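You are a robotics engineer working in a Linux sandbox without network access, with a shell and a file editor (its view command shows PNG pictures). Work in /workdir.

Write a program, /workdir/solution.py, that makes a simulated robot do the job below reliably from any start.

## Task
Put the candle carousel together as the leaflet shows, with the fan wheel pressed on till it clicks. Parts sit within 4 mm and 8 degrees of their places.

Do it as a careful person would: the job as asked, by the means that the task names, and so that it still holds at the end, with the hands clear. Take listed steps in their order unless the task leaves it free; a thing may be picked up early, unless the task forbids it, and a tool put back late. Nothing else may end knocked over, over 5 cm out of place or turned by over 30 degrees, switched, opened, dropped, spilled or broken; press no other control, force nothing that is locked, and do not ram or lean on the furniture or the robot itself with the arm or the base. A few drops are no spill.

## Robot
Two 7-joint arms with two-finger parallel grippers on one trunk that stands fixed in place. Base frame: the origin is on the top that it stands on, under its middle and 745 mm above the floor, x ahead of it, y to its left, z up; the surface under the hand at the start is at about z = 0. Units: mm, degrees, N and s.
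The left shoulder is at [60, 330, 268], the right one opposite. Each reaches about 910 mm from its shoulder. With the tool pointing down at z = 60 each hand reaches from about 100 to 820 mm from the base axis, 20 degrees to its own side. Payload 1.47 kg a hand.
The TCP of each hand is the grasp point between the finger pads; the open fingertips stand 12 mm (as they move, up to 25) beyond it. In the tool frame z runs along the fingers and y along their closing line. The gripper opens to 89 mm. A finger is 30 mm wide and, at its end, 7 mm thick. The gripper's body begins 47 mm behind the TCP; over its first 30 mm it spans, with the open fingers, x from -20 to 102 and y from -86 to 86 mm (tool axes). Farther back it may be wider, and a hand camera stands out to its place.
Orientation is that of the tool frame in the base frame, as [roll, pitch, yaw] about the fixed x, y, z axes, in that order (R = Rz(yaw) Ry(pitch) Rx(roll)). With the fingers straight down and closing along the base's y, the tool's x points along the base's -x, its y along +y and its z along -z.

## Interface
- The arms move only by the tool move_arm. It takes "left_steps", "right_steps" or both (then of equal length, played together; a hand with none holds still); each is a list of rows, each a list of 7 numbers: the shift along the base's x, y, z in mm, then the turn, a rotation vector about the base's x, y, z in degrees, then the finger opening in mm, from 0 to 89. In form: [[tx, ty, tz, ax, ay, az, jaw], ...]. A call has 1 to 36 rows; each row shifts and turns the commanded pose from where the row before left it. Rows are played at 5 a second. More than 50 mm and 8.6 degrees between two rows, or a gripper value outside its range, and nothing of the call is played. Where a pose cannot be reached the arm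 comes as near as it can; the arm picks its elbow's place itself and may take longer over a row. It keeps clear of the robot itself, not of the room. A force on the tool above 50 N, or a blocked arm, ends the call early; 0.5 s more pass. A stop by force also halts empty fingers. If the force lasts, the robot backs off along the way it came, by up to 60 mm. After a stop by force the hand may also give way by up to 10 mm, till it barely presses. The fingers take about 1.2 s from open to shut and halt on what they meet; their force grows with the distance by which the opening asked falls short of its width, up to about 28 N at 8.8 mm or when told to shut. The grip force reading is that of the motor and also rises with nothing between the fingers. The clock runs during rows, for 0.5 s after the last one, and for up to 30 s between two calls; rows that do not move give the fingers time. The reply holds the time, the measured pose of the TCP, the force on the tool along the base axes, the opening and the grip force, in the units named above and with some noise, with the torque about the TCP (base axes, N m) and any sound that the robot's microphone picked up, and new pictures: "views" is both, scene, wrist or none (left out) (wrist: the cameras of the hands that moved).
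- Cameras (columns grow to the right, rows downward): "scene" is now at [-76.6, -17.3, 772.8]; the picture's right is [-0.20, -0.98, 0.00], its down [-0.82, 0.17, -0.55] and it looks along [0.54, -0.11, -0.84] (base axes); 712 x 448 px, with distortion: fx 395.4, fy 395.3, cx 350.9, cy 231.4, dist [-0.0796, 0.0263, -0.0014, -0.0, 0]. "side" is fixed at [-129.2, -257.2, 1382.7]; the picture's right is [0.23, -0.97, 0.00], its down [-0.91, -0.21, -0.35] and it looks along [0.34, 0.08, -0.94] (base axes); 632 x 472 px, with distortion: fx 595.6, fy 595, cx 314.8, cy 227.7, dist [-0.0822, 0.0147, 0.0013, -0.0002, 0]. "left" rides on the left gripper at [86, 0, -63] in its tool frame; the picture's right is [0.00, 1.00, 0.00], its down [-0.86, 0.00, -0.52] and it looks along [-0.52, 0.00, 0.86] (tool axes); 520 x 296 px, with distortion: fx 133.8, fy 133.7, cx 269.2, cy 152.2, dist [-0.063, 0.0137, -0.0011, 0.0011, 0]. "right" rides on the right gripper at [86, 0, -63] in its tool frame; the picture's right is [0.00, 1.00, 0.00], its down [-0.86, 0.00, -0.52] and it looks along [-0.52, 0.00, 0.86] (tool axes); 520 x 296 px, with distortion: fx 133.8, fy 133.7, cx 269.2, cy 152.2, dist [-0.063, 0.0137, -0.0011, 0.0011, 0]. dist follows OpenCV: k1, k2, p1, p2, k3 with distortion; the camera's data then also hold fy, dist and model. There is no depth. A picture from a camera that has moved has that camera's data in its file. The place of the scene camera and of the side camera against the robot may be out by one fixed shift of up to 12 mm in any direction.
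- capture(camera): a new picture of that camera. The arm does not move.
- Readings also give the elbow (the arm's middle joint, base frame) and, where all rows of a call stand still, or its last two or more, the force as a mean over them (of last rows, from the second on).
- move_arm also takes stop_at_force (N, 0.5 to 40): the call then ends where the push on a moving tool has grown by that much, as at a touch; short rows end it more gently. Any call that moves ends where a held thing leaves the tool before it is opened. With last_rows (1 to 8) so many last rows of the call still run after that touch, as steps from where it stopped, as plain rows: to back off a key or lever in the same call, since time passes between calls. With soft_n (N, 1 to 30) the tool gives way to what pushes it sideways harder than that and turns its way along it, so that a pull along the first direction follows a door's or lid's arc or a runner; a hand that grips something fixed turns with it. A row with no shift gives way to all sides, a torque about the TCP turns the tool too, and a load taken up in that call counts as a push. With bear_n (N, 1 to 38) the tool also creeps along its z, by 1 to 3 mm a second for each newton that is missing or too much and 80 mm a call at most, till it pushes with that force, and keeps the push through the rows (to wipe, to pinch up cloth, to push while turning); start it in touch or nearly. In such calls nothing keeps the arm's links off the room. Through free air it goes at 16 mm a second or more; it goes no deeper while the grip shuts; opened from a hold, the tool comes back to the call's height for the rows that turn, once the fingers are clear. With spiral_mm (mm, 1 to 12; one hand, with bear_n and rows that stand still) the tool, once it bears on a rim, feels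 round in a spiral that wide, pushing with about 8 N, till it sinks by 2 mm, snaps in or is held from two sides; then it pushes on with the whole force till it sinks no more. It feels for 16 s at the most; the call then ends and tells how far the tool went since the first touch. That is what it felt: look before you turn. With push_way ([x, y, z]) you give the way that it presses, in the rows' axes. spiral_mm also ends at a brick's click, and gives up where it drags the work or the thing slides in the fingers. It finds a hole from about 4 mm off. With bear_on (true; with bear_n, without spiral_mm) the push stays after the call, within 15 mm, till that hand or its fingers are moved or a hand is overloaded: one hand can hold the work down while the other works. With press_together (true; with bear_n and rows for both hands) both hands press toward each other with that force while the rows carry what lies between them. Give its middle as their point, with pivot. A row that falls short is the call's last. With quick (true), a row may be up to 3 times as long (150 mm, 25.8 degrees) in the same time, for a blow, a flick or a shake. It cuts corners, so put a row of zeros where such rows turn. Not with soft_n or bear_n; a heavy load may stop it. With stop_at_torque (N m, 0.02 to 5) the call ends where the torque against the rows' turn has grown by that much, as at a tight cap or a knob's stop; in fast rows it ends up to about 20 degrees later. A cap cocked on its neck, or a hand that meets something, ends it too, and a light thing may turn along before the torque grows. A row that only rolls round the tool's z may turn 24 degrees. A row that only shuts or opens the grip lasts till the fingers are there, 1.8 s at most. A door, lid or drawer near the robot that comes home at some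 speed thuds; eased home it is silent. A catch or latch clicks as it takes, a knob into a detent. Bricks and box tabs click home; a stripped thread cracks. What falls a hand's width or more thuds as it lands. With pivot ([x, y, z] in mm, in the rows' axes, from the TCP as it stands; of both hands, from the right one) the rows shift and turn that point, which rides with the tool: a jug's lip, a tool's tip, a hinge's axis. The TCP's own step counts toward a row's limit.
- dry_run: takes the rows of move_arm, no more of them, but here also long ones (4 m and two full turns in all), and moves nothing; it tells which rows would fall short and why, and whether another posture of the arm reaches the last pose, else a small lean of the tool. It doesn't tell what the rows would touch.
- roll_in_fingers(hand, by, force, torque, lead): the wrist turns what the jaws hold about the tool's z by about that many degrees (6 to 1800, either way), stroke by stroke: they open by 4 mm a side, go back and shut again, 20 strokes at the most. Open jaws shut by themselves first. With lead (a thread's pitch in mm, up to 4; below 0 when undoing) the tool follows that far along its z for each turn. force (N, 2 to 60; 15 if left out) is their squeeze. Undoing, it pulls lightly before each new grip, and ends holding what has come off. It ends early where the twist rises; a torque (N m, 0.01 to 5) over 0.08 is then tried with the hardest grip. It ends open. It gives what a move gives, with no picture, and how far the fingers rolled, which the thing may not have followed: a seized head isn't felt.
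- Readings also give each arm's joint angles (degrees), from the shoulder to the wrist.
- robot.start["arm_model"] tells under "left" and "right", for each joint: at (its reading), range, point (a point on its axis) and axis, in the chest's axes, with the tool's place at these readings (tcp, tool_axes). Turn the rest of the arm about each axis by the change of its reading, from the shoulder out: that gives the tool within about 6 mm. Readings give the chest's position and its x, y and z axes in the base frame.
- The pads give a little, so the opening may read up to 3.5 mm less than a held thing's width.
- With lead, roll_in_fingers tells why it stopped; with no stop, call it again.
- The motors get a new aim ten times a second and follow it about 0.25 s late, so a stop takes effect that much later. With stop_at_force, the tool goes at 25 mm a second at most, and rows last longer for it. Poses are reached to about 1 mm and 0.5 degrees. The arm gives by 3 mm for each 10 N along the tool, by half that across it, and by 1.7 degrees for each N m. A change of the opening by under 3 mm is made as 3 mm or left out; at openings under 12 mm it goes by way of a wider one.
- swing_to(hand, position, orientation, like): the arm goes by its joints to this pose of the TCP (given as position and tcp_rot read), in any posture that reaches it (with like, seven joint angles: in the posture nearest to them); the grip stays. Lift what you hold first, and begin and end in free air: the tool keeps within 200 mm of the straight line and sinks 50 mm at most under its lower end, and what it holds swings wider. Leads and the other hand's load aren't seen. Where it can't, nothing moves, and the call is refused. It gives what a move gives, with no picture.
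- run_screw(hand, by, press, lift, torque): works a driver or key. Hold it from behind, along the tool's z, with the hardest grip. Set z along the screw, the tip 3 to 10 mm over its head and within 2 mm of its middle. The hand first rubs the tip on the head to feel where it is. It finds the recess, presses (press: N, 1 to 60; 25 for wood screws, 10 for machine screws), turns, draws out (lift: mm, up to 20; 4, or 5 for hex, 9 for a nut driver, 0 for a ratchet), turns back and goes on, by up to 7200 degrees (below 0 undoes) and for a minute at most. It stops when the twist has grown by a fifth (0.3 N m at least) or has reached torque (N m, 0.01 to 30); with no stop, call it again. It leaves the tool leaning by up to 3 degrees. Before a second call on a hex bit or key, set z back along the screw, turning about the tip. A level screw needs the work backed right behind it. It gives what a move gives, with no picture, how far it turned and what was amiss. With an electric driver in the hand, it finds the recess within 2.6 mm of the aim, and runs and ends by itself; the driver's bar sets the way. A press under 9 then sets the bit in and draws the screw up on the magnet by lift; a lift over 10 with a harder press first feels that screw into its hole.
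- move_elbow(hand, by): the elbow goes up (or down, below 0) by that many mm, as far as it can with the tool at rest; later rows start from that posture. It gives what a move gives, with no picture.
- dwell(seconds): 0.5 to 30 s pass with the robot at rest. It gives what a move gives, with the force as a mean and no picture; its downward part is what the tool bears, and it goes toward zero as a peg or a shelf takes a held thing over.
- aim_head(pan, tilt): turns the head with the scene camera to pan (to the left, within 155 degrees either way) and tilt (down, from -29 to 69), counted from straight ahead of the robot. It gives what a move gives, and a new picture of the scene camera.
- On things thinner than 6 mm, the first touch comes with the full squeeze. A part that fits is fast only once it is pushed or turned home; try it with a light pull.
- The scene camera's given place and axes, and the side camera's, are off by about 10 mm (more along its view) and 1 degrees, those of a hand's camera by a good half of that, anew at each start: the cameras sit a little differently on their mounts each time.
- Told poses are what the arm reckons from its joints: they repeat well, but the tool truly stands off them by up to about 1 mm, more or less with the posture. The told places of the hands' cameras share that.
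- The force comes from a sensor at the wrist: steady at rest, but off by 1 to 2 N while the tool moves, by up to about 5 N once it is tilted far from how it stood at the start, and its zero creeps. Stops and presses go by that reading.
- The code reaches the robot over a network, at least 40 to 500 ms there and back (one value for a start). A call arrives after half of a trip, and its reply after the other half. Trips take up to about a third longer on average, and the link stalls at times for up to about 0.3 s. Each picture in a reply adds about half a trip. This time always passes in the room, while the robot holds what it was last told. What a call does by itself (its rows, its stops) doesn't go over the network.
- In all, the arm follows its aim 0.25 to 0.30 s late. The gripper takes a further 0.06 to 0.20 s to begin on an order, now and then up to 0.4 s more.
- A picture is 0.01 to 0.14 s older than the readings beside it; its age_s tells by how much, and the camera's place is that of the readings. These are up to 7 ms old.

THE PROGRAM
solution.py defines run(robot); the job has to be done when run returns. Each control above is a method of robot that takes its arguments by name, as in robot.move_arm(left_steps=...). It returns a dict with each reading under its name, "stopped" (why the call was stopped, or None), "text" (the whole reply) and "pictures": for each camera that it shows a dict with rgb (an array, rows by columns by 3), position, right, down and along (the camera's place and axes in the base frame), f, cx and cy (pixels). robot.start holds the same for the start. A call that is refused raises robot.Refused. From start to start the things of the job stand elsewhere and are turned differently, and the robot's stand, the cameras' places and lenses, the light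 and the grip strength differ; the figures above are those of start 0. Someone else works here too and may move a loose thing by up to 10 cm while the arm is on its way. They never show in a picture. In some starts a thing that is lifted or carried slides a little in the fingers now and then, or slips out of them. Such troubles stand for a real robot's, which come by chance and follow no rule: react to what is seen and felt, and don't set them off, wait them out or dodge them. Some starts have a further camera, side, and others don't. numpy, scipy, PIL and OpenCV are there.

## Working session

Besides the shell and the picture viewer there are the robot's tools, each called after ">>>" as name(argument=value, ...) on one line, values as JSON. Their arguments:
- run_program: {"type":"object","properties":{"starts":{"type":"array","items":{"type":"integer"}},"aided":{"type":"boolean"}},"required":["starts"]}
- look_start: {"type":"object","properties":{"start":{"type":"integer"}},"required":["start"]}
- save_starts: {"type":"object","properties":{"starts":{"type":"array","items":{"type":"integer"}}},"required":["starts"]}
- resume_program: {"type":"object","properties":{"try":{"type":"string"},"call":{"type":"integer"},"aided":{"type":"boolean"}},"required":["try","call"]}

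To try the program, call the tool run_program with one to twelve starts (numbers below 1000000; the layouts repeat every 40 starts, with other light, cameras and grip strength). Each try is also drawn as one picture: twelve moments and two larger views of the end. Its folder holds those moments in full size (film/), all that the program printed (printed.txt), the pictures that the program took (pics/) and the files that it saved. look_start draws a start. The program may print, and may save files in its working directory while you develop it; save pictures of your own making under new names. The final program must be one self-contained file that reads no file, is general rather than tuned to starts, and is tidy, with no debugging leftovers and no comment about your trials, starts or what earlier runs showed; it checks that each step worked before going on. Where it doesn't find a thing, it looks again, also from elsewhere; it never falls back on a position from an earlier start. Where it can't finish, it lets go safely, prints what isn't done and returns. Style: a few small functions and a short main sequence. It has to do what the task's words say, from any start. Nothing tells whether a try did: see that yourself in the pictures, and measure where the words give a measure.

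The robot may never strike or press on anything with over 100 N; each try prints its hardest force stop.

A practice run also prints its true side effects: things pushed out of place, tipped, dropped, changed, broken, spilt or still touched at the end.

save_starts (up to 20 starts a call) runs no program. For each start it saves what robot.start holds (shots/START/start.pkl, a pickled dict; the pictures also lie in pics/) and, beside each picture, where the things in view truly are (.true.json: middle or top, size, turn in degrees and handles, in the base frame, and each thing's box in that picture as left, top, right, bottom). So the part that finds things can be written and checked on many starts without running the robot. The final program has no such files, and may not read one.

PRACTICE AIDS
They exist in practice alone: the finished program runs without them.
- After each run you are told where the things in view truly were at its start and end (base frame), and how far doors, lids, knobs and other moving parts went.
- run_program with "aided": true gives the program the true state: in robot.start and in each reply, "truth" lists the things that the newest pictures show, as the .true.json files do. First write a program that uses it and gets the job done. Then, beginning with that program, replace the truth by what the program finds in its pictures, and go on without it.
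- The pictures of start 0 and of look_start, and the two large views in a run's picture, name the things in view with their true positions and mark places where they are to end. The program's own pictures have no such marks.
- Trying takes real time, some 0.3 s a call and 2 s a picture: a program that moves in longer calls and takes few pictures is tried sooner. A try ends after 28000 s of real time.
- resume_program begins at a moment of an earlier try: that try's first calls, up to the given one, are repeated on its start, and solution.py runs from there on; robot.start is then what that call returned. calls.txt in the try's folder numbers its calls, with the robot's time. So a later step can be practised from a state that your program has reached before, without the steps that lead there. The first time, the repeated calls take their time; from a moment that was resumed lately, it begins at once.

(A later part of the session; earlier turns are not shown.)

```bash
cd /workdir; cp solution.py v/solution_061_final.py; ./build.sh; cat src/p3_arm.py src/p4_cell.py
```

```text
2000 solution.py


# ---------------------------------------------------------------- arms

LINK_RADIUS = 60
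BALL = LINK_RADIUS * unit(CHANCE.normal(size=(60, 3)))


class Arm:
    """One arm: its readings, its kinematics and its plain moves."""

    def __init__(self, robot, side):
        self.robot, self.side = robot, side
        self.sign = 1 if side == 'left' else -1
        model = robot.start['arm_model'][side]
        chest = np.eye(4)
        chest[:3] = np.c_[np.transpose(robot.start['chest axes']), robot.start['chest position']]
        self.zero = np.array(model['at'], float)
        self.limits = np.array(model['range'], float).T
        self.limits[0, [1, 5]] = -80, 5  # The elbow stays high and the wrist never flips.
        self.pivots = placed(chest, np.array(model['point'], float))
        self.axes = unit(np.array(model['axis'], float) @ chest[:3, :3].T)
        self.flange = np.eye(4)
        self.flange[:3] = np.c_[np.transpose(model['tool_axes']), model['tcp']]
        self.flange = chest @ self.flange
        self.mount_error = np.eye(4)
        self.table_colour = self.wall = self.other = self.held = self.grip = self.tare = None
        self.jaw, self.clicks, self.setbacks = 89., 0, []
        self.read(robot.start)
        self.goal = self.tool

    def read(self, reply, aim=np.eye(4)):
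        """Take in a reply. The hand's aim is steadier than its reading, so moves start from it where the two agree."""
        self.tool = pose(reply[self.side + '_position'])
        self.tool[:3, :3] = Rotation.from_euler('xyz', reply[self.side + '_tcp_rot'], degrees=True).as_matrix()
        self.aim = aim if length(step_between(aim, self.tool)) < 1.3 and not reply['stopped'] else self.tool
        self.force = np.array(reply[self.side + '_wrist_force'], float)
        self.width = reply[self.side + '_gripper_width']
        self.joints = np.array(reply[self.side + '_joint angles'], float)
        self.clicks += any(sound in reply['text'].partition('heard')[2] for sound in ('snap', 'click'))
        if self.held:
            self.held.pose = self.tool @ inverse(self.grip.tool)
            if self.width < max(self.grip.width - 5, self.grip.width / 3) or 'left the tool' in str(reply['stopped']):
                part, self.held = self.held, None
                part.pose = raised(part.pose, -part.points()[:, 2].min())
                raise Trouble(f'the {part.kind} slipped out')
        return reply

    def hold(self, part, where):
        """Take note that the hand holds a part, which has this pose now."""
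        self.held, part.pose = part, where
        self.grip = self.grip._replace(tool=inverse(where) @ self.tool)

    def chain(self, joints):
        """Tool poses, joint places and joint axes for a stack of joint angles."""
        frame, places, axes = np.tile(np.eye(4), (len(joints), 1, 1)), [], []
        turns = pose(rotvec=(joints - self.zero).T[..., None] * self.axes[:, None])
        for pivot, axis, joint in zip(self.pivots, self.axes, turns):
            places.append(placed(frame, pivot[None])[:, 0])
            axes.append(frame[:, :3, :3] @ axis)
            frame = frame @ shifted(joint, pivot - joint[:, :3, :3] @ pivot)
        return frame @ self.flange, np.stack(places, 1), np.stack(axes, 1)

    def spine(self, joints):
        """Points along the middle of the links, from the elbow to the wrist, where the forearm bends out to one side."""
        tools, places, axes = self.chain(joints)
        elbow, wrist, along = places[:, 3], places[:, 4], axes[:, 4]
        bend = wrist + ((elbow - wrist) * along).sum(1, keepdims=True) * along
        housing = elbow - 45 * axes[:, 3], elbow + 45 * axes[:, 3]
        neck = [wrist + back * along + out * axes[:, 5] for back, out in ((0, 38), (55, 35), (110, 15))]
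        return np.stack([places[:, 2], *housing, *np.linspace(bend, wrist, 9), *neck, backed(tools, 235)[:, :3, 3]], 1)

    def marks(self, joints):
        """Points along the upper arm, and points on the hand, for a stack of joint angles."""
        tools, places, _ = self.chain(joints)
        upper = np.linspace(places[:, 0], places[:, 2], 5, axis=1)
        hand = placed(tools, np.array([(0, 0, 0), (0, 0, -120), (0, 0, -235), (75, 0, -80)]))
        return np.concatenate([upper, upper[:, :1] - 80 * UP], 1), np.concatenate([hand, places[:, 4:5]], 1)

    def hand(self):
        return Thing('hand', self.tool, shape=hand_shape(round(self.width)))

    def body(self, joints):
        """Points all over the arm in this posture; as it stands, with its load."""
        if joints is self.joints:
            load = [thing.points() for thing in (self.hand(), self.held) if thing]
        else:
            load = [placed(self.chain(joints[None])[0][0], hand_shape(89).skin)]
        spine = self.spine(joints[None])[0]
        spine = np.r_[spine, np.linspace(self.pivots[0], spine[0], 6)]
        return np.concatenate([*(spine[:, None] + BALL), *load])

    def follow(self, goals, joints, rounds=25):
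        """Joint angles for the goals, from these on, and how strained each posture is. The elbow shuns the wall."""
        weights = np.array([1, 1, 1, 5, 5, 5, .2])
        for _ in range(rounds):
            tools, places, axes = self.chain(joints)
            beyond = (self.sign * (places[:, 2, 1:2] - self.wall) + LINK_RADIUS + 50).clip(0)
            error = np.c_[step_between(tools, goals), -self.sign * beyond] * weights
            levers = np.radians(np.cross(axes, tools[:, None, :3, 3] - places))
            elbow = np.radians(np.cross(axes, places[:, 2:3] - places))[..., 1] * (np.arange(7) < 2) * (beyond > 0)
            jacobian = np.dstack([levers, axes, elbow]) * weights
            tight = joints - np.clip(joints, self.limits[0] + 25, self.limits[1] - 25)
            stiffness = .2 + (tight / 15) ** 2
            pull = jacobian @ error[..., None] - (stiffness * tight / 3 + .1 * joints * (np.arange(7) == 2))[..., None]
            change = np.linalg.solve(jacobian @ np.swapaxes(jacobian, 1, 2) + stiffness[..., None] * np.eye(7), pull)[..., 0]
            change *= 25 / np.maximum(25, abs(change).max(1, keepdims=True))
            joints = np.clip(joints + change, self.limits[0] + 6, self.limits[1] - 6)
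        wrist = (abs(joints[:, 4]) - 80).clip(0) / 4 + (45 - joints[:, 5]).clip(0) + abs(joints[:, 6]) / 50
        strain = length(tight) + .5 * abs(joints[:, 2]) + wrist
        return joints, np.where(length(error[:, :6]) < 4, strain, np.inf)

    def reach(self, goals):
        """The least strained elbow-up posture for each goal, and its strain."""
        heading = bearing(backed(goals, 150)[:, :3, 3] - self.pivots[0])
        twist = (bearing(goals[:, :3, 1]) - heading + 270) % 360 - 180
        seeds = np.array([[0, -10, 0, 120, roll, bend, 0] for roll, bend in ((0, 60), (70, 55), (-70, 55))])
        seeds = seeds[:, None] + self.sign * (np.outer(-heading, np.eye(7)[0]) + np.outer(.9 * twist, np.eye(7)[6]))
        joints, strain = self.follow(np.tile(goals, (3, 1, 1)), seeds.reshape(-1, 7))
        best = strain.reshape(3, -1).argmin(0) * len(goals) + np.arange(len(goals))
        return joints[best], strain[best]

    def play(self, steps, **options):
        rows = [[*map(float, step), float(self.jaw)] for step in steps]
        try:
            reply = self.robot.move_arm(**{self.side + '_steps': rows}, **options)
        except self.robot.Refused as refusal:
            raise Trouble(f'the robot refused a move: {refusal}') from refusal
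        return self.read(reply, functools.reduce(nudged, np.array(steps), self.aim))

    def glide(self, goal, pace=35, **options):
        """Move along a straight line. Returns why the move was stopped, if it was."""
        step = step_between(self.aim, goal)
        count = int(max(length(step[:3]) / pace, length(step[3:]) / 8)) + 1
        for first in range(0, count, 36):
            stopped = self.play([step / count] * min(36, count - first), **options)['stopped']
            if stopped:
                return stopped
        return None

    def approach(self, goal):
        """Move slowly to a pose close by that has to be reached."""
        for _ in range(2):
            if not self.glide(goal, pace=12) and apart(self.tool, goal) < 1.3:
                return
        if apart(self.tool, goal) > 2.5:
            raise Trouble(f'the {self.side} hand did not get to its place')

    def arrived(self, goal, stopped):
        if stopped:
            raise Trouble(f'the {self.side} hand was held up: {stopped}')
        return length(step_between(self.tool, goal)) < 5

    def cross(self, goal):
        """Move along a straight line that is taken to be free. Returns whether the robot went all the way."""
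        return self.arrived(goal, length(step_between(self.tool, goal)) > 3 and self.glide(goal))

    def swing(self, joints):
        """Move by the joints, in short stretches so that the way is the planned one. Returns whether that worked."""
        for posture in np.linspace(self.joints, joints, int(abs(joints - self.joints)[:6].max() / 50) + 2)[1:]:
            way = self.chain(np.linspace(self.joints, posture, int(abs(posture - self.joints).sum() / 16) + 2))[0]
            angles = Rotation.from_matrix((way[-1] @ turn('x', .02))[:3, :3]).as_euler('xyz', degrees=True)
            try:
                reply = self.robot.swing_to(hand=self.side, position=way[-1, :3, 3].tolist(),
                                            orientation=angles.tolist(), like=posture.tolist())
                arrived = self.arrived(way[-1], self.read(reply, way[-1])['stopped'])
            except self.robot.Refused:
                arrived = all(map(self.cross, way[1:]))
            if not arrived:
                return False
        return True

    def lift_elbow(self):
        self.read(self.robot.move_elbow(hand=self.side, by=200))

    def rest(self, **options):
        return self.play(np.zeros((2, 6)), **options)

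    def set_jaw(self, jaw):
        if jaw != self.jaw:
            self.jaw = jaw
            self.play(np.zeros((3, 6)))

    def picture(self):
        reply = self.rest(views='wrist')
        self.tare = self.force
        return Picture(reply['pictures'][self.side], self)

    def load(self):
        """How much more the hand bears than at its last picture."""
        self.rest()
        return (self.tare - self.force)[2]


# ---------------------------------------------------------------- the cell, and moving about in it

class Cell:
    """The two arms and what is known of the things around them."""

    def __init__(self, robot):
        self.robot = robot
        self.arms = left, right = Arm(robot, 'left'), Arm(robot, 'right')
        left.other, right.other = right, left
        self.fixed, self.built, self.loose = [Thing('robot', np.eye(4))], [], []
        self.table = None
        self.set_walls(670, 490, -660)

    def set_walls(self, far, left, right):
        self.low, self.high = np.array([-900., right, -6]), np.array([far, left, 2000.])
        self.arms[0].wall, self.arms[1].wall = left, right

    def things(self, but=None):
        held = [arm.held for arm in self.arms if arm.held]
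        return [thing for thing in self.fixed + self.built + self.loose if thing is not but and thing not in held]

    def middle(self):
        return (self.low[1] + self.high[1]) / 2

    def over_table(self, height):
        """Two corners of the box in which parts may lie."""
        return (20, self.low[1], 0), (*self.high[:2], height)

    def part(self, kind):
        return next(thing for thing in self.built + self.fixed if thing.kind == kind)

    def holder(self):
        return next((arm for arm in self.arms if arm.held), None)

    def nearer_arm(self, point):
        return self.arms[int(point[1] < self.middle())]

    def parking(self, arm):
        tool = pose((270, self.middle() + arm.sign * min(430, self.high[1] - self.middle() - 140), 400)) @ pointing_down(0)
        return tool, arm.reach(tool[None])[0][0]

    def room(self, arm, but=None, parked=True):
        """The room for an arm, with the other arm parked or else as it stands."""
        posture = self.parking(arm.other)[1] if parked else arm.other.joints
        points = np.concatenate([arm.other.body(posture)] + [thing.points() for thing in self.things(but)])
        return Room(points, self.low, self.high, posture)

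    def views(self, pictures, but=None):
        """The pictures, with all else that is known to be in them."""
        things = self.things(but) + [arm.held for arm in self.arms if arm.held not in (None, but)]
        return [View(picture, things + [picture.arm.other.hand()], self.table) for picture in pictures]


class Room:
    """Points to keep clear of, within walls, and the other arm's posture. Gaps count up to FAR."""
    FAR = 35
    BERTH = 175  # The robot lets no hand come nearer than this to the middle of the other upper arm.

    def __init__(self, points, low=-np.inf, high=np.inf, posture=None):
        self.columns, self.low, self.high, self.posture = np.ascontiguousarray(points.T, np.float32), low, high, posture
        self.tree = cKDTree(points, balanced_tree=False)

    def wall_gap(self, points):
        return np.minimum(points - self.low, self.high - points).min((-1, -2))

    def gap(self, points, radius=0):
        nearest = self.tree.query(points, distance_upper_bound=self.FAR + radius)[0].min(-1)
        return np.minimum(np.minimum(nearest, self.wall_gap(points)) - radius, self.FAR)

    def hand_gap(self, tools, jaw):
        boxes, corners = hand_boxes(jaw), placed(tools, hand_corners(jaw))
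        gaps = np.minimum(self.wall_gap(corners), self.FAR)
        points = within(self.columns, corners, self.FAR)
        middles, halves = np.float32([boxes.mean(2).T, np.ptp(boxes, axis=2).T / 2])[..., None]
        for k in np.flatnonzero(gaps > 0):
            tool = np.float32(tools[k, :3])
            near = within(tool[:, :3].T @ (points - tool[:, 3:]), np.swapaxes(boxes, 1, 2), gaps[k])
            beyond = np.maximum(abs(near[:, None] - middles) - halves, 0) ** 2
            gaps[k] = np.sqrt(sum(beyond).min(initial=gaps[k] ** 2))
        return gaps

    def link_gap(self, arm, joints):
        pairs = zip(arm.marks(joints), arm.other.marks(self.posture[None])[::-1])
        berths = [length(own[:, :, None] - others).min((1, 2)) - self.BERTH for own, others in pairs]
        spine, drift = arm.spine(joints), 3 * (-48 - joints[:, 1]).clip(0, 15)  # A folded arm swings its elbow out by itself.
        return np.min([self.gap(spine, LINK_RADIUS), self.wall_gap(spine) - LINK_RADIUS - drift, *berths], 0)

    def arm_gap(self, arm, tools, joints):
        return np.minimum(self.hand_gap(tools, arm.width), self.link_gap(arm, joints))

    def load_gap(self, arm, tools):
        """The gap of the hand together with what it holds."""
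        gaps = self.hand_gap(tools, arm.width)
        if arm.held:
            gaps = np.minimum(gaps, self.gap(placed(tools @ inverse(arm.grip.tool), arm.held.shape.skin[::5])))
        return gaps


def within(columns, corners, margin):
    """Of some points, given as columns, those inside the box around the corners."""
    corners = np.float32(corners).reshape(-1, 3, 1)
    return columns.compress(((columns > corners.min(0) - margin) & (columns < corners.max(0) + margin)).all(0), 1)


def lowest(arm, tool):
    """The height of the lowest point of the hand and its load."""
    points = hand_corners(arm.width)
    if arm.held:
        points = np.r_[points, local(arm.grip.tool, arm.held.shape.corners)]
    return placed(tool, points)[:, 2].min()


class Router:
    """Finds an arm's way to a goal: a straight move into the open, one or more swings, and a straight move in."""

    def __init__(self, cell, arm, goal, joints):
        self.arm, self.room, self.ends = arm, cell.room(arm, parked=False), ((arm.tool, arm.joints), (goal, joints))
        self.link_margin = min(*self.room.link_gap(arm, np.array([arm.joints, joints])) - 8, 10)
        self.inside = np.array([320, cell.middle() + 150 * arm.sign, 0])

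    def way_out(self, end, posture, level, pull):
        """A pose in the open, at least this high, that a free straight line joins with the given one; and its posture."""
        arm, room = self.arm, self.room
        margin = min(room.load_gap(arm, end[None])[0] - 2, 8)
        for aside in np.r_[np.outer((0, -70, -150), end[:3, 2]), ring(80, 0, range(0, 360, 60))[:, :3, 3]]:
            top = shifted(end, aside + pull * (self.inside - end[:3, 3] * FLAT))
            top = raised(top, max(0, level - lowest(arm, top)))
            leg = np.linspace(end, top, int(apart(end, top) / 12) + 2)
            if room.load_gap(arm, top[None])[0] > 25 and all(room.load_gap(arm, tool[None])[0] > margin for tool in leg):
                joints, strain = arm.follow(top[None], posture[None], 12)
                if np.isfinite(strain[0]) and room.link_gap(arm, np.linspace(posture, joints[0], 4)).min() > self.link_margin:
                    return top, joints[0]
        return None

    def can_swing(self, first, last):
        distance = apart(*self.arm.chain(np.array([first, last]))[0])
        swing = np.linspace(first, last, int(max(distance / 25, abs(last - first).max() / 10)) + 2)
        return (self.room.link_gap(self.arm, swing).min() > self.link_margin
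                and self.room.load_gap(self.arm, self.arm.chain(swing)[0]).min() > 25)

    def roundabout(self, exits, entries):
        """The way with the fewest swings through some random postures in the open."""
        places = self.inside + CHANCE.uniform((-190, -300, 220), (220, 300, 560), (70, 3))
        joints, strain = self.arm.reach(pose(places) @ pointing_down(*CHANCE.uniform((-110, -20), (110, 20), (70, 2)).T))
        stops, ways = joints[strain < 20], [(top, [posture]) for top, posture in exits]
        for top, postures in ways:
            for _, last in entries:
                if self.can_swing(postures[-1], last):
                    return top, postures[1:] + [last]
            reached = np.array([self.can_swing(postures[-1], stop) for stop in stops], bool)
            ways += [(top, postures + [stop]) for stop in stops[reached]]
            stops = stops[~reached]
        return None

    def way(self, detour):
        """The pose that ends the first straight move and the postures to swing to, as low and direct as can be."""
        exits, entries = [], []
        for level, pull in itertools.product(range(100, 400, 55), (0, .3, .6)[detour:]):
            out, back = (self.way_out(end, posture, level, pull) for end, posture in self.ends)
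            if out and back and self.can_swing(out[1], back[1]):
                return out[0], [back[1]]
            exits += [out] * bool(out)
            entries += [back] * bool(back)
        return entries and self.roundabout(exits[::-2], entries[::-4])


def travel(cell, arm, goal, joints):
    """Bring a hand to a pose without touching anything. Where the robot balks, a wider way is tried."""
    arm.goal, joints = goal, arm.follow(goal[None], joints[None], 12)[0][0]
    if cell.room(arm).load_gap(arm, goal[None])[0] <= 0:
        raise NoWay(f'the goal of the {arm.side} hand is not free')
    for detour in range(3):
        way = Router(cell, arm, goal, joints).way(detour)
        if way and not (arm.cross(way[0]) and all(map(arm.swing, way[1]))):
            continue
        if way and arm.cross(goal):
            return
        break
    raise NoWay(f'no free way for the {arm.side} hand')


def edge_out(cell, arm, count=120):
    """Make a short free move that gives a hemmed-in arm more room, if it can toward its parking place."""
    room, steps = cell.room(arm, parked=False), CHANCE.uniform(-1, 1, (count, 6)) * np.repeat([60, 8], 3)
    legs = nudged(arm.tool, np.linspace(0, steps * CHANCE.uniform(.2, 1, (count, 1)), 8))
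    joints, strain = arm.follow(legs[-1], np.tile(arm.joints, (count, 1)), 12)
    postures = np.linspace(arm.joints, joints, 8)
    gaps = np.array([np.minimum(room.load_gap(arm, tools), room.link_gap(arm, each)) for tools, each in zip(legs, postures)])
    free = np.isfinite(strain) & (gaps.min(0) > np.minimum(gaps[0] - 1, 8)) & (gaps[-1] > 0)
    if free.any():
        arm.glide(legs[-1, free][np.argmax((gaps[-1] - apart(legs[-1], cell.parking(arm)[0]) / 5)[free])], pace=12)


def park(cell, arm):
    """Take an arm out of the way. If the other arm hems it in, that one goes first; if both are stuck, they edge apart."""
    for count, mover in enumerate([arm, arm.other] * 8):
        try:
            if apart(mover.tool, cell.parking(mover)[0]) > 20:
                travel(cell, mover, *cell.parking(mover))
            if mover is arm:
                return
        except NoWay:
            if count > 1:
                edge_out(cell, mover)
    raise NoWay(f'the {arm.side} arm is hemmed in')


def unfold(cell, arm):
    """From the start to the parking place: the wrist unwinds and the elbow comes up. One that sticks out comes up first."""
    if abs(arm.joints[2]) > 85:
        arm.lift_elbow()
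        arm.cross(raised(arm.tool, 380 - arm.tool[2, 3]))
        if not arm.swing(arm.reach(arm.tool[None])[0][0]) or abs(arm.joints[2]) > 85:
            raise Trouble(f'the {arm.side} elbow does not come up')
    arm.cross(shifted(arm.tool, (-40, 0, 360 - arm.tool[2, 3])))
    unwound = arm.chain(arm.joints[None] * [1, 1, 1, 1, 1, 1, .2])[0][0]
    arm.cross(shifted(unwound, cell.parking(arm)[0][:3, 3] - unwound[:3, 3]))
    arm.lift_elbow()


def go(cell, arm, goal, joints=None):
    """Travel to a pose, with the other arm out of the way."""
    park(cell, arm.other)
    travel(cell, arm, goal, arm.reach(goal[None])[0][0] if joints is None else joints)
```

```bash
cd /workdir; cat src/p6_look.py; cat src/x_dev.py; cat rv.py; cat tr.sh tv.sh
```

```text
# ---------------------------------------------------------------- looking

def overview(cell, jitter=0, height=250):
    """Pictures of the whole table from this height, or from higher up where something is in the way."""
    half, pictures = cell.high[1] - cell.middle(), []
    for arm in cell.arms:
        room = cell.room(arm)
        for x, y in ((260, .1), (440, .1), (440, .41), (260, .41), (260, .72), (440, .72)):
            tool = pose((x, cell.middle() + arm.sign * y * half, height)) @ pointing_down(-90 * arm.sign)
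            tool = nudged(tool, jitter * CHANCE.uniform(-1, 1, 6) * [60, 20, 0, 0, 0, 50])
            tools = raised(tool + np.zeros((6, 1, 1)), np.arange(0, 180, 30)[:, None])
            try:
                go(cell, arm, tools[room.hand_gap(tools, 89).argmax()])
                arm.set_jaw(89)
                pictures.append(arm.picture())
            except Trouble as trouble:
                print('A view is left out:', trouble)
    if not pictures:
        raise Trouble('no hand gets a view of the table')
    return pictures


def calibrate(cell, arm, base, pictures):
    """Find out how a hand camera truly sits, from close pictures of the base. Returns the base."""
    pictures = [picture for picture in pictures if picture.arm is arm]
    for x, y, z, yaw, tilt in ((0, 0, 105, -100, 0), (0, 0, 105, -40, 0), (0, 0, 105, 50, 0), (-40, 60, 135, -50, 25)):
        above = pose((*base.pose[:2, 3] + [x, arm.sign * y], 230)) @ pointing_down(arm.sign * yaw, tilt)
        go(cell, arm, above)
        arm.glide(raised(above, z - 230), pace=5, stop_at_force=5)
        pictures.append(arm.picture())
        arm.glide(above)
    views = cell.views(pictures, base)
    where, _ = fit(base.shape, base.pose, views, (16, 12, 8, 6), UPRIGHT / [3, 3, 1, 1, 1, 3000], calibrate=True)
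    where = examine('base', where, views).pose
    return Thing('base', *fit(base.shape, where, views, (4, 3, 3, 2, 2, 1.5, 1.5, 1.5), UPRIGHT, calibrate=True))


def find_furniture(cell, kind, pictures):
    views = cell.views(pictures)
    poses = search(kind, views, (100, cell.low[1], 0), (*cell.high[:2], 30))
    return max((examine(kind, where, views) for where in poses[:2]), key=lambda thing: thing.sure)


def find_parts(cell, pictures):
    """Find all the parts that are not yet in their places. Those by the base come first, before the carousel overhangs them."""
    kinds = collections.Counter(KIT) - collections.Counter(thing.kind for thing in cell.built)
    cell.loose = find(kinds.elements(), pictures, cell.fixed + cell.built, cell.table, *cell.over_table(140))
    cell.loose.sort(key=lambda part: length(part.middle() - cell.part('base').middle()))


def survey(cell):
    """Get to know the table, the cameras, the furniture and the parts."""
    for arm in cell.arms:
        unfold(cell, arm)
    for jitter in (0, 1, 1):
        pictures = overview(cell, jitter)
        cell.table = find_table(pictures)
        base = find_furniture(cell, 'base', pictures)
        bases = [calibrate(cell, arm, base, pictures) for arm in cell.arms]
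        if min(each.sure for each in bases) > .3 and apart(bases[0].pose, bases[1].pose) < 5:
            break
    else:
        raise Trouble('the base is not found')
    cell.table = find_table(pictures)
    cell.set_walls(*np.sort(cell.table[:, :2], 0)[2], np.sort(cell.table[:, 1])[1])
    cell.built.append(bases[0])
    for kind in ('rack', 'tray', 'leaflet'):
        cell.fixed.append(find_furniture(cell, kind, pictures))
    cell.fixed.append(Thing('stand', cell.fixed[-1].pose))
    find_parts(cell, pictures)


def vantages(arm, room, spots, distance, liked):
    """Poses for a close look at some spots: the tools, their postures, their costs and their directions from there."""
    middle = (spots.min(0) + spots.max(0)) / 2
    yaw, tilt, far = np.array(list(itertools.product(range(0, 360, 20), (liked, liked + 20, liked + 40), (1, 1.35, 1.9)))).T
    retreats = pose(np.outer(far * distance, (.276, 0, -.961)) - EYE)
    tools = pose(middle) @ pointing_down(yaw + CHANCE.uniform(0, 20), tilt) @ retreats
    eyes = placed(tools, EYE[None])
    rays = spots + unit(eyes - spots) * np.arange(12, 140, 4)[:, None, None, None]
    hidden = (room.tree.query(rays, distance_upper_bound=3)[0] < 3).any(0).mean(1)
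    joints, strain = arm.reach(tools)
    folded = (-45 - joints[:, 1]).clip(0) + (joints[:, 3] - 160).clip(0)
    costs = 3 * far + 6 * hidden + (tilt - liked) / 40 + strain / 20 + folded / 5
    return tools, joints, np.where(room.arm_gap(arm, tools, joints) > 20, costs, np.inf), unit(eyes[:, 0] - middle)


def visit(cell, arm, tools, joints, costs):
    """Travel to the cheapest of these poses that there is a way to. Returns its number, or None."""
    for best in np.argsort(costs)[:min(5, np.isfinite(costs).sum())]:
        try:
            travel(cell, arm, tools[best], joints[best])
            return best
        except NoWay:
            continue
    return None


def close_ups(cell, part, count=2):
    """Pictures of a part from nearby and from sides that lie across each other, as far as there is room."""
    arm = cell.nearer_arm(part.middle())
    park(cell, arm.other)
    spots = CHANCE.choice(part.points(), 30)
    tools, joints, costs, sides = vantages(arm, cell.room(arm), spots, 1.2 * part.shape.radius + 105, -30)
    pictures, planes = [], unit(np.cross(sides, part.pose[:3, 2]))
    while len(pictures) < count and (best := visit(cell, arm, tools, joints, costs)) is not None:
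        pictures.append(arm.picture())
        costs = costs + 6 * (1 - angle(sides, sides[best]) / 70).clip(0) + 2 * (planes @ planes[best]) ** 2
    return pictures


def watchers(cell, arm, mouth, seated):
    """Bring the other hand's camera beside a seat, out of the way of the work. Returns the arms that see the seat."""
    points = arm.held.points()
    spots = [CHANCE.choice(points[points[:, 2] < points[:, 2].min() + height], 12) for height in (15, 45)]
    spots = np.concatenate([*spots, mouth + CHANCE.normal((0, 0, 3), (3, 3, 0), (12, 3))])
    tools, joints, costs, sides = vantages(arm.other, cell.room(arm.other, parked=False), spots, 150, -45)
    for tool in (seated, backed(seated, arm.grip.standoff)):
        swept = Room(arm.body(arm.joints) + (tool - arm.tool)[:3, 3], posture=arm.joints)
        costs[swept.arm_gap(arm.other, tools, joints) < 18] = np.inf
    placed_well = visit(cell, arm.other, tools, joints, costs - 4 * abs(sides @ arm.tool[:3, 1])) is not None
    return [arm, arm.other] if placed_well else [arm]


def levelled(part, views):
    """The part set upright, if the views agree with that nearly as well."""
    if angle(part.pose[:3, 2], UP) < 15:
        level = nudged(part.pose @ pose(part.shape.middle), np.r_[0, 0, 0, np.degrees(np.cross(part.pose[:3, 2], UP))])
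        upright = best_fit(part.kind, [level @ pose(-part.shape.middle)], views, (3, 2, 1.5, 1.5), (30, 30, 30, .01, .01, 30))
        if upright.sure > part.sure - .1:
            return upright
    return part


def recognise(cell, kind, where, views):
    """The part that the views show at about this pose. A free seat there is preferred if it fits nearly as well."""
    part = levelled(examine(kind, where, views), views)
    for seat in free_seats(cell, STEP_OF[kind]):
        if length((seat - where)[:3, 3]) < 12:
            seated = best_fit(kind, [seat], views, (3, 2, 1.5, 1.5), (1, 1, .3, .3, .3, .3))
            if seated.sure > max(.25, part.sure - .1):
                return seated
    return part


def look_closer(cell, part):
    """Measure a loose part from close by, or find it round about. Returns None if it is not to be seen."""
    for _ in range(3):
        pictures, aim = close_ups(cell, part), part.middle()
        if not pictures:
            break
        cell.loose.remove(part)
        views, kinds = cell.views(pictures), wanted(cell, part.kind)
        offers = [recognise(cell, kind, part.pose, views) for kind in kinds]
        if seats_under(cell, offers[0]):
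            cell.loose.append(offers[0])
            return offers[0]
        if max(offer.sure for offer in offers) < .7:
            low, high = np.clip([aim * FLAT - 140, aim + 140], *cell.over_table(aim[2] + 80))
            offers += [levelled(offer, views) for offer in find(kinds, pictures, cell.things(), cell.table, low, high)]
        part = max(offers, key=lambda offer: offer.sure)
        if part.sure < .35:
            return None
        cell.loose.append(part)
        if length(part.middle() - aim) < 25:
            return part
    return None


def wanted(cell, kind):
    """This kind, and the one that may be taken for it while that is still loose."""
    return [kind] + [twin for twin in TWINS if kind in TWINS and twin != kind and all(thing.kind != twin for thing in cell.built)]


def candidates(cell, kind):
    """What may be a part of this kind: the known ones, then what new looks show, however faintly, or what sits in a seat."""
    for height in (None, 250, 180):
        traces = []
        if height:
            pictures = overview(cell, 1, height)
            find_parts(cell, pictures)
            traces = search(kind, cell.views(pictures), *cell.over_table(140))
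            traces = [*free_seats(cell, STEP_OF[kind]), *traces[length((traces - cell.part('base').pose)[:, :2, 3]) > 130][:3]]
        yield from [thing for each in wanted(cell, kind) for thing in cell.loose if thing.kind == each]
        for where in traces:
            cell.loose.append(Thing(kind, where))
            yield cell.loose[-1]


def locate(cell, kind):
    """A loose part of this kind, well measured."""
    for candidate in candidates(cell, kind):
        part = look_closer(cell, candidate)
        if part and part.kind == kind:
            return part
    raise Trouble(f'no {kind} is to be seen')


def move_carousel(cell, reference, measured):
    """Shift all that is built with one of its parts, and turn what turns with that part."""
    step = step_between(reference.pose, measured)
    about = pose(reference.pose[:3, 3])
    for thing in cell.built:
        spin = step[5] * ((thing.kind in SPINNING) == (reference.kind in SPINNING))
        thing.pose = shifted(about @ turn('z', spin) @ inverse(about) @ thing.pose, step[:3] * FLAT)


def refit(thing, views):
    """Fit an upright thing from several starts, since a shadow may pass for its edge. Small moves are preferred."""
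    if thing.kind in SPINNING:
        moves, reaches = turn('z', [0, -10, 10, -22, 22, -45, 45]), (6, 4, 3, 2, 2, 1.5)
    else:
        moves, reaches = pose([0 * UP, *ring(7, 0, range(0, 360, 60))[:, :3, 3]]), (3, 2, 1.5, 1.5)
    fits = [fit(thing.shape, thing.pose @ move, views, reaches, UPRIGHT / [6, 6, 1, 1, 1, 6]) for move in moves]
    steps = step_between(thing.pose, np.array([where for where, _ in fits]))
    return fits[np.argmax([score for _, score in fits] - length(steps[:, :2]) / 100 - abs(steps[:, 5]) / 2000)]


def track(cell, kind, pictures):
    """Measure where the carousel stands and how it is turned, by one of its parts."""
    reference = cell.part(kind)
    views = cell.views(pictures, reference)
    where, score = refit(reference, views)
    if score > .25:
        move_carousel(cell, reference, where)
    elif kind != 'base':
        track(cell, 'base', pictures)
    else:
        centre = reference.pose[:3, 3]
        base = examine('base', search('base', views, centre - (200, 200, 0), centre + (200, 200, 30))[0], views)
        if base.sure > .4:
            choices = base.pose @ turn('z', [0, 120, 240])
            move_carousel(cell, reference, choices[angle(choices[:, :3, 0], reference.pose[:3, 0]).argmin()])


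def register(cell, picture, thing, spot):
    """Correct a picture's place, so that it shows a thing round a spot just where it is taken to be. Returns how well it does."""
    views = cell.views([picture], thing)
    where, score = fit(thing.shape, thing.pose, views, (3, 2, 1.5, 1.5), (2, 2, .01, .01, .01, .01), near=spot)
    picture.told, picture.tool = shifted([picture.told, picture.tool], thing.pose[:3, 3] - where[:3, 3])
    return score


def measure_held(cell, arm, pictures):
    """Measure how the part sits in the fingers. Only a second camera can tell whether it has slid or tipped."""
    part, axes = arm.held, arm.tool[:3, :3]
    views = [view for view in cell.views(pictures, part) if view.outline(part.shape, part.pose)]
    if len(views) < 2:
        slips, slack = [part.pose], (.5, 1, .1, .1, .1, .1)
    else:
        pad, slack = arm.tool @ pose((0, 0, 15)), (3, 2, 3, .7, 2, .7)
        tips = pad @ turn('y', [0, -7, 7, -15, 15, -28, 28]) @ inverse(pad)
        slips = [tip @ raised(part.pose, -slide) for slide in (0, 5, 10) for tip in tips]
    if views:
        poses = np.array([fit(part.shape, slip, views, (4, 3, 2, 2, 1.5), slack, axes)[0] for slip in slips])
        scores = np.array([[fit(part.shape, where, [view], (1.5,))[1] for view in views] for where in poses])
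        merits = scores.mean(1) + .15 * contrast(views, poses, part.shape.probes(300, 8))
        best = np.argmax(merits + .06 * (np.arange(len(poses)) == 0))
        if scores[best].max() > .2:
            arm.hold(part, poses[best])


# ======== development only
import pickle, time, traceback, os
np.set_printoptions(suppress=True,precision=1,linewidth=200)
def ypr(T): return np.r_[T[:3,3],Rotation.from_matrix(T[:3,:3]).as_euler('xyz',degrees=True)]
class Dev: calls=0; pics=0; depth=0; log=None; data=None; t0=time.time(); cell=None; cpu={}
def note(*a):
    Dev.log.write('%4d %4.0f %s%s\n'%(Dev.calls,time.time()-Dev.t0,'  '*Dev.depth,' '.join(map(str,a)))); Dev.log.flush()
def dump(*rec): pickle.dump(rec,Dev.data); Dev.data.flush()
def snap(cell):
    T=lambda L:[(t.kind,t.pose.copy(),t.sure) for t in L]
    return dict(fixed=T(cell.fixed),built=T(cell.built),loose=T(cell.loose),table=cell.table,low=cell.low.copy(),high=cell.high.copy(),
      extra={k:v for k,v in vars(cell).items() if isinstance(v,(bool,int,float))},
      arms=[dict(mount_error=a.mount_error,table_colour=a.table_colour,jaw=a.jaw,tool=a.tool,joints=a.joints,width=a.width,clicks=a.clicks,grip=a.grip and tuple(a.grip),held=cell.loose.index(a.held) if a.held in cell.loose else None) for a in cell.arms])
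def restore(cell,s,live=False):
    for k in('fixed','built','loose'): setattr(cell,k,[Thing(*t) for t in s[k]])
    cell.table=s['table']; cell.set_walls(*s['high'][:2],s['low'][1]); vars(cell).update(s['extra'])
    for a,d in zip(cell.arms,s['arms']):
        vars(a).update({k:v for k,v in d.items() if not(live and k in('tool','joints','width'))}); a.grip=d['grip'] and Grip(*d['grip']); a.held=None if d['held'] is None else cell.loose[d['held']]
class Proxy:
    def __init__(s,r): s.r=r; s.start=r.start; s.Refused=r.Refused
    def __getattr__(s,n):
        def f(**k):
            try: rep=getattr(s.r,n)(**k)
            except s.r.Refused as e: Dev.calls+=1; note('REFUSED',n,e); raise
            Dev.calls+=1; Dev.last=rep
            if time.time()-Dev.t0>CAP: raise RuntimeError('out of time')
            if rep['stopped'] and not(k.get('stop_at_force') and 'left' not in rep['stopped'][5:]): note('stopped:',n,rep['stopped'][:150])
            for l in rep['text'].split('\n'):
                if 'heard' in l or 'leant' in l or 'touch' in l[:60] and not l.startswith('stopped'): note(l)
            dump('call',Dev.calls,n,k,[(rep[x+'_joint angles'],rep[x+'_position'],rep[x+'_tcp_rot']) for x in('left','right')],rep['stopped'],[l for l in rep['text'].split('\n') if ':' not in l])
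            return rep
        return f
def show(v):
    if isinstance(v,Thing): return '%s%s s%.2f'%(v.kind,ypr(v.pose),v.sure)
    if isinstance(v,Arm): return v.side[0].upper()
    if isinstance(v,Step): return v.kind
    if isinstance(v,Choice): g=v.grip; return 'cost %.1f w%.0f tip%s z%s lean %.0f'%(v.cost,g.width,placed(g.tool,np.array([[0,0,tip_reach(g.width)]]))[0],g.tool[:3,2],angle((v.frame@g.tool)[:3,2],-UP))
    if isinstance(v,np.ndarray) and v.shape==(4,4): return str(ypr(v))
    if isinstance(v,(float,np.floating)): return '%.2f'%v
    if isinstance(v,(str,bool)): return str(v)
    if isinstance(v,(list,tuple)) and len(v)<30: return ' '.join(filter(None,map(show,v[-3:] if len(v)>5 and isinstance(v[0],Thing) and v[0].kind=='robot' else v)))
    return ''
def traced(name,state=False,quiet=False):
    g=globals(); f=g[name]
    def w(*a,**k):
        if state: dump('state',name,Dev.calls,Dev.pics,snap(Dev.cell))
        t=time.process_time(); args=show(a)
        if not quiet: note(name,args); Dev.depth+=1
        try: r=f(*a,**k)
        except Trouble as e: note('!!',name,e); raise
        finally: Dev.depth-=not quiet; Dev.cpu[name]=Dev.cpu.get(name,0)+time.process_time()-t
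        if quiet==1 or (not quiet and show(r)): note(name+' '+args if quiet else '','->',show(r))
        return r
    g[name]=w
_pic=Arm.picture
def picture(a):
    p=_pic(a); d=dict(Dev.last['pictures'][a.side]); rgb=d.pop('rgb'); Dev.pics+=1; p.n=Dev.pics
    dump('pic',Dev.pics,Dev.calls,a.side,d,cv2.imencode('.png',np.asarray(rgb,np.uint8))[1],snap(Dev.cell),Dev.last.get('truth')); note('picture',Dev.pics,show(a),ypr(a.tool),versus()); return p
def versus():
    a=Dev.cell.holder()
    if not a or not Dev.last.get('truth'): return ''
    mid=placed(a.held.pose,np.array([[-12*(a.held.kind=='crown'),0,0]])+a.held.shape.middle)[0]
    ts=sorted([t for t in Dev.last['truth'] if a.held.kind in t['name']],key=lambda t:length(t['centre']-mid))
    return 'TRUTH %s tilt %d/%.0f'%((ts[0]['centre']-mid)@a.tool[:3,:3],ts[0]['tilt'],angle(a.held.pose[:3,2],UP)) if ts and a.held.kind!='crown' and length(ts[0]['centre']-mid)<40 else ''
Arm.picture=picture
_fit=fit
def fit(shape,where,views,*a,**k):
    r=_fit(shape,where,views,*a,**k); import sys; who=sys._getframe(1).f_code.co_name
    if who in('take','register','calibrate','look_over'): note('fit',who,step_between(where@pose(shape.middle),r[0]@pose(shape.middle)),'%.2f'%r[1])
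    return r
_hold=Arm.hold
def hold(a,part,where): s=step_between(part.pose@pose(part.shape.middle),where@pose(part.shape.middle)); _hold(a,part,where); note('hold',show(a),'w%.1f'%a.width,(s.reshape(2,3)@a.tool[:3,:3]).ravel(),versus())
Arm.hold=hold
_read=Arm.read
def read(a,reply,aim=np.eye(4)):
    r=_read(a,reply,aim)
    if aim[2,3] and not reply['stopped'] and apart(aim,a.tool)>4: note('SHORT',show(a),step_between(aim,a.tool),a.joints)
    return r
Arm.read=read
_ld=Arm.load
def load(a): r=_ld(a); note('load',a.held.kind,'%.2f'%r,a.tare-a.force); return r
Arm.load=load
_rb=Router.roundabout
def roundabout(s,e,n): t=time.process_time(); r=_rb(s,e,n); note('roundabout',show(s.arm),len(e),len(n),r and len(r[1]),'%.1fs'%(time.process_time()-t)); return r
Router.roundabout=roundabout
_mc=move_carousel
def move_carousel(cell,ref,m): note('carousel by',ref.kind,step_between(ref.pose,m)[[0,1,5]]); _mc(cell,ref,m)
_Cell=Cell
class Cell(_Cell):
    def __init__(s,r): super().__init__(r); Dev.cell=s
_run=run
RESUME=None; CAP=2400
def run(robot):
    Dev.log=open('trace.txt','w'); Dev.data=open('data.pkl','wb'); Dev.t0=time.time()
    for n in('mount','pick_up','hand_over','put_down','hover','press_wheel'): traced(n,True)
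    for n in('survey','calibrate','locate','look_closer','take','insert','confirm','find_parts','shove','feel_peg','push','clear_ground','look_over','edge_out'): traced(n)
    for n in('find_furniture','plan_pick','lower','measure_held','is_seated','find','levelled','recognise','watchers'): traced(n,quiet=1)
    for n in('travel','close_ups','track','examine'): traced(n,quiet=2)
    if RESUME:
        f=open(RESUME[0],'rb')
        while not((r:=pickle.load(f))[0]=='state' and r[2]==RESUME[1]): pass
        globals()['survey']=lambda cell: restore(cell,r[4],True); Dev.calls=RESUME[1]
        if any(a['clicks'] for a in r[4]['arms']): globals()['press_wheel']=lambda cell: None
    try: _run(Proxy(robot))
    except Exception: note(traceback.format_exc()); print(traceback.format_exc()[-600:])
    note('cpu',{k:round(v) for k,v in Dev.cpu.items()}); print('calls',Dev.calls,'pics',Dev.pics,'real %.0f cpu %.0f'%(time.time()-Dev.t0,time.process_time()),'built',len(Dev.cell.built)-1)
# offline view of a development run
from fake import *
_src=open('/workdir/src/x_dev.py').read(); exec(_src[_src.index('def snap'):_src.index('class Proxy')])
class Run:
    def __init__(s,name):
        s.name=name; s.n=int(name.split('start')[1]); s.pics={}; s.states=[]; s.calls=[]; f=open(f'/workdir/runs/{name}/data.pkl','rb')
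        try:
            while 1:
                r=pickle.load(f)
                if r[0]=='pic': s.pics[r[1]]=r
                elif r[0]=='call': s.calls.append(r)
                else: s.states.append(r)
        except (EOFError,pickle.UnpicklingError): pass
        s.robot=Fake(s.n%40)
    def cell(s,st): c=Cell(s.robot); restore(c,st); return c
    def state(s,call,name=None): return s.cell([r for r in s.states if r[2]==call and name in(None,r[1])][0][4])
    def pic(s,k,cell=None):
        _,_,call,side,d,png,st,truth=s.pics[k]; c=s.cell(st); a=c.arms[side=='right']
        p=Picture(dict(d,rgb=cv2.imdecode(png,1)),a); p.truth=truth; p.n=k
        if cell: p.arm=cell.arms[side=='right']
        return c,p
def draw(c,p,things,size=400,pad=12,box=None,lines=True,gain=None,views=None):
    px=np.concatenate([p.project(placed(t.pose,t.shape.corners))[0] for t in things]) if box is None else np.array(box)
    lo=np.maximum(px.min(0)-pad,0).astype(int); hi=np.minimum(px.max(0)+pad,p.size).astype(int)
    if (hi-lo).min()<5: return np.zeros((10,10,3),np.uint8)
    sc=size/(hi-lo).max(); im=p.rgb[lo[1]:hi[1],lo[0]:hi[0],::-1].astype(float); gain=gain or 235/np.percentile(im,99.5)
    im=cv2.resize((255*(im*gain/255).clip(0,1)**.8).astype(np.uint8),None,fx=sc,fy=sc,interpolation=cv2.INTER_CUBIC)
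    for t in things if lines else ():
        own=[x for x in c.things()+[a.held for a in c.arms if a.held] if x.kind==t.kind and apart(x.pose,t.pose)<15]
        o=c.views([p],t if t in own or not own else own[0])[0].outline(t.shape,t.pose)
        if o is None: continue
        for uv in o[1]: cv2.circle(im,tuple(((uv-lo+.5)*sc-.5).round().astype(int).tolist()),0 if sc<4.5 else 1,(255,255,0),-1)
    im=im[::-1,::-1].copy(); cv2.putText(im,str(p.n),(3,14),0,.5,(255,255,255)); return im
def tile(ims,cols,out='/workdir/v/m.png'):
    h=max(i.shape[0] for i in ims);w=max(i.shape[1] for i in ims)
    rows=-(-len(ims)//cols);M=np.zeros((rows*h,cols*w,3),np.uint8)
    for k,i in enumerate(ims): M[k//cols*h:k//cols*h+i.shape[0],k%cols*w:k%cols*w+i.shape[1]]=i
    cv2.imwrite(out,M)
def plan_view(c,extra=(),scale=.55,arms=True):
    im=np.full((int(900*scale),int(1500*scale),3),255,np.uint8)
    def px(P): return np.c_[(750-P[:,1])*scale,(800-P[:,0])*scale].astype(int)
    def dots(P,col):
        q=px(P); ok=(q>=0).all(1)&(q[:,0]<im.shape[1])&(q[:,1]<im.shape[0]); im[q[ok,1],q[ok,0]]=col
    cv2.rectangle(im,tuple(px(c.high[None])[0].tolist()),tuple(px(c.low[None])[0].tolist()),(0,0,0))
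    for t in c.fixed: dots(t.points(),(170,170,170))
    for t in c.built: dots(t.points(),(0,150,0))
    for t in c.loose: dots(t.points(),(0,0,255))
    for a in c.arms if arms else (): dots(a.body(a.joints),(255,100,0))
    for P in extra: dots(P,(255,0,255))
    return im
#!/bin/bash
# compact trace
grep -vE "stopped: move_arm stopped in row [0-9]+ \((left|right) hand\): the force on the tool changed|  locate|pick_up|  take |look_closer|is_seated.*False|^ *[0-9]+ +[0-9]+ +-> |  hover|  insert|  confirm|picture [^T]*$" runs/$1/trace.txt | sed -E 's/ +/ /g; s/\[ /[/g; s/plan_pick [a-z]+\[[^]]*\] s[0-9.]+ [a-z]+/plan/; s/lower ([LR]) \[[^]]*\] [0-9.]*/lower/; s/(picture [0-9]+ [LR]) \[[^]]*\]/\1/; s/levelled .*->/seen/; s/find ([a-z ]*).*->/find \1->/; s/watchers ([LR]) [^-]*(-[0-9][^-]*)*->/watchers/; s/is_seated .*-> True/SEATED/; s/ -0\./ 0./g' | cut -c1-150
#!/bin/bash
# very compact trace from a pattern on
./tr.sh $1 | sed -n "/$2/,\$p" | grep -vE "fit register|watchers [LR] [LR]|carousel by|!! (mount|locate|close_ups|take|hand_over|hover|sight) |picture" | sed -E 's/^ ([0-9]+) [0-9]+/\1/; s/measure_held/mh/; s/TRUTH/T/' | awk '/lower->/{printf "%s ",$NF; next} /mh [LR] ->/{printf "mh%s ",$NF; next} {print}' | cut -c1-125
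```

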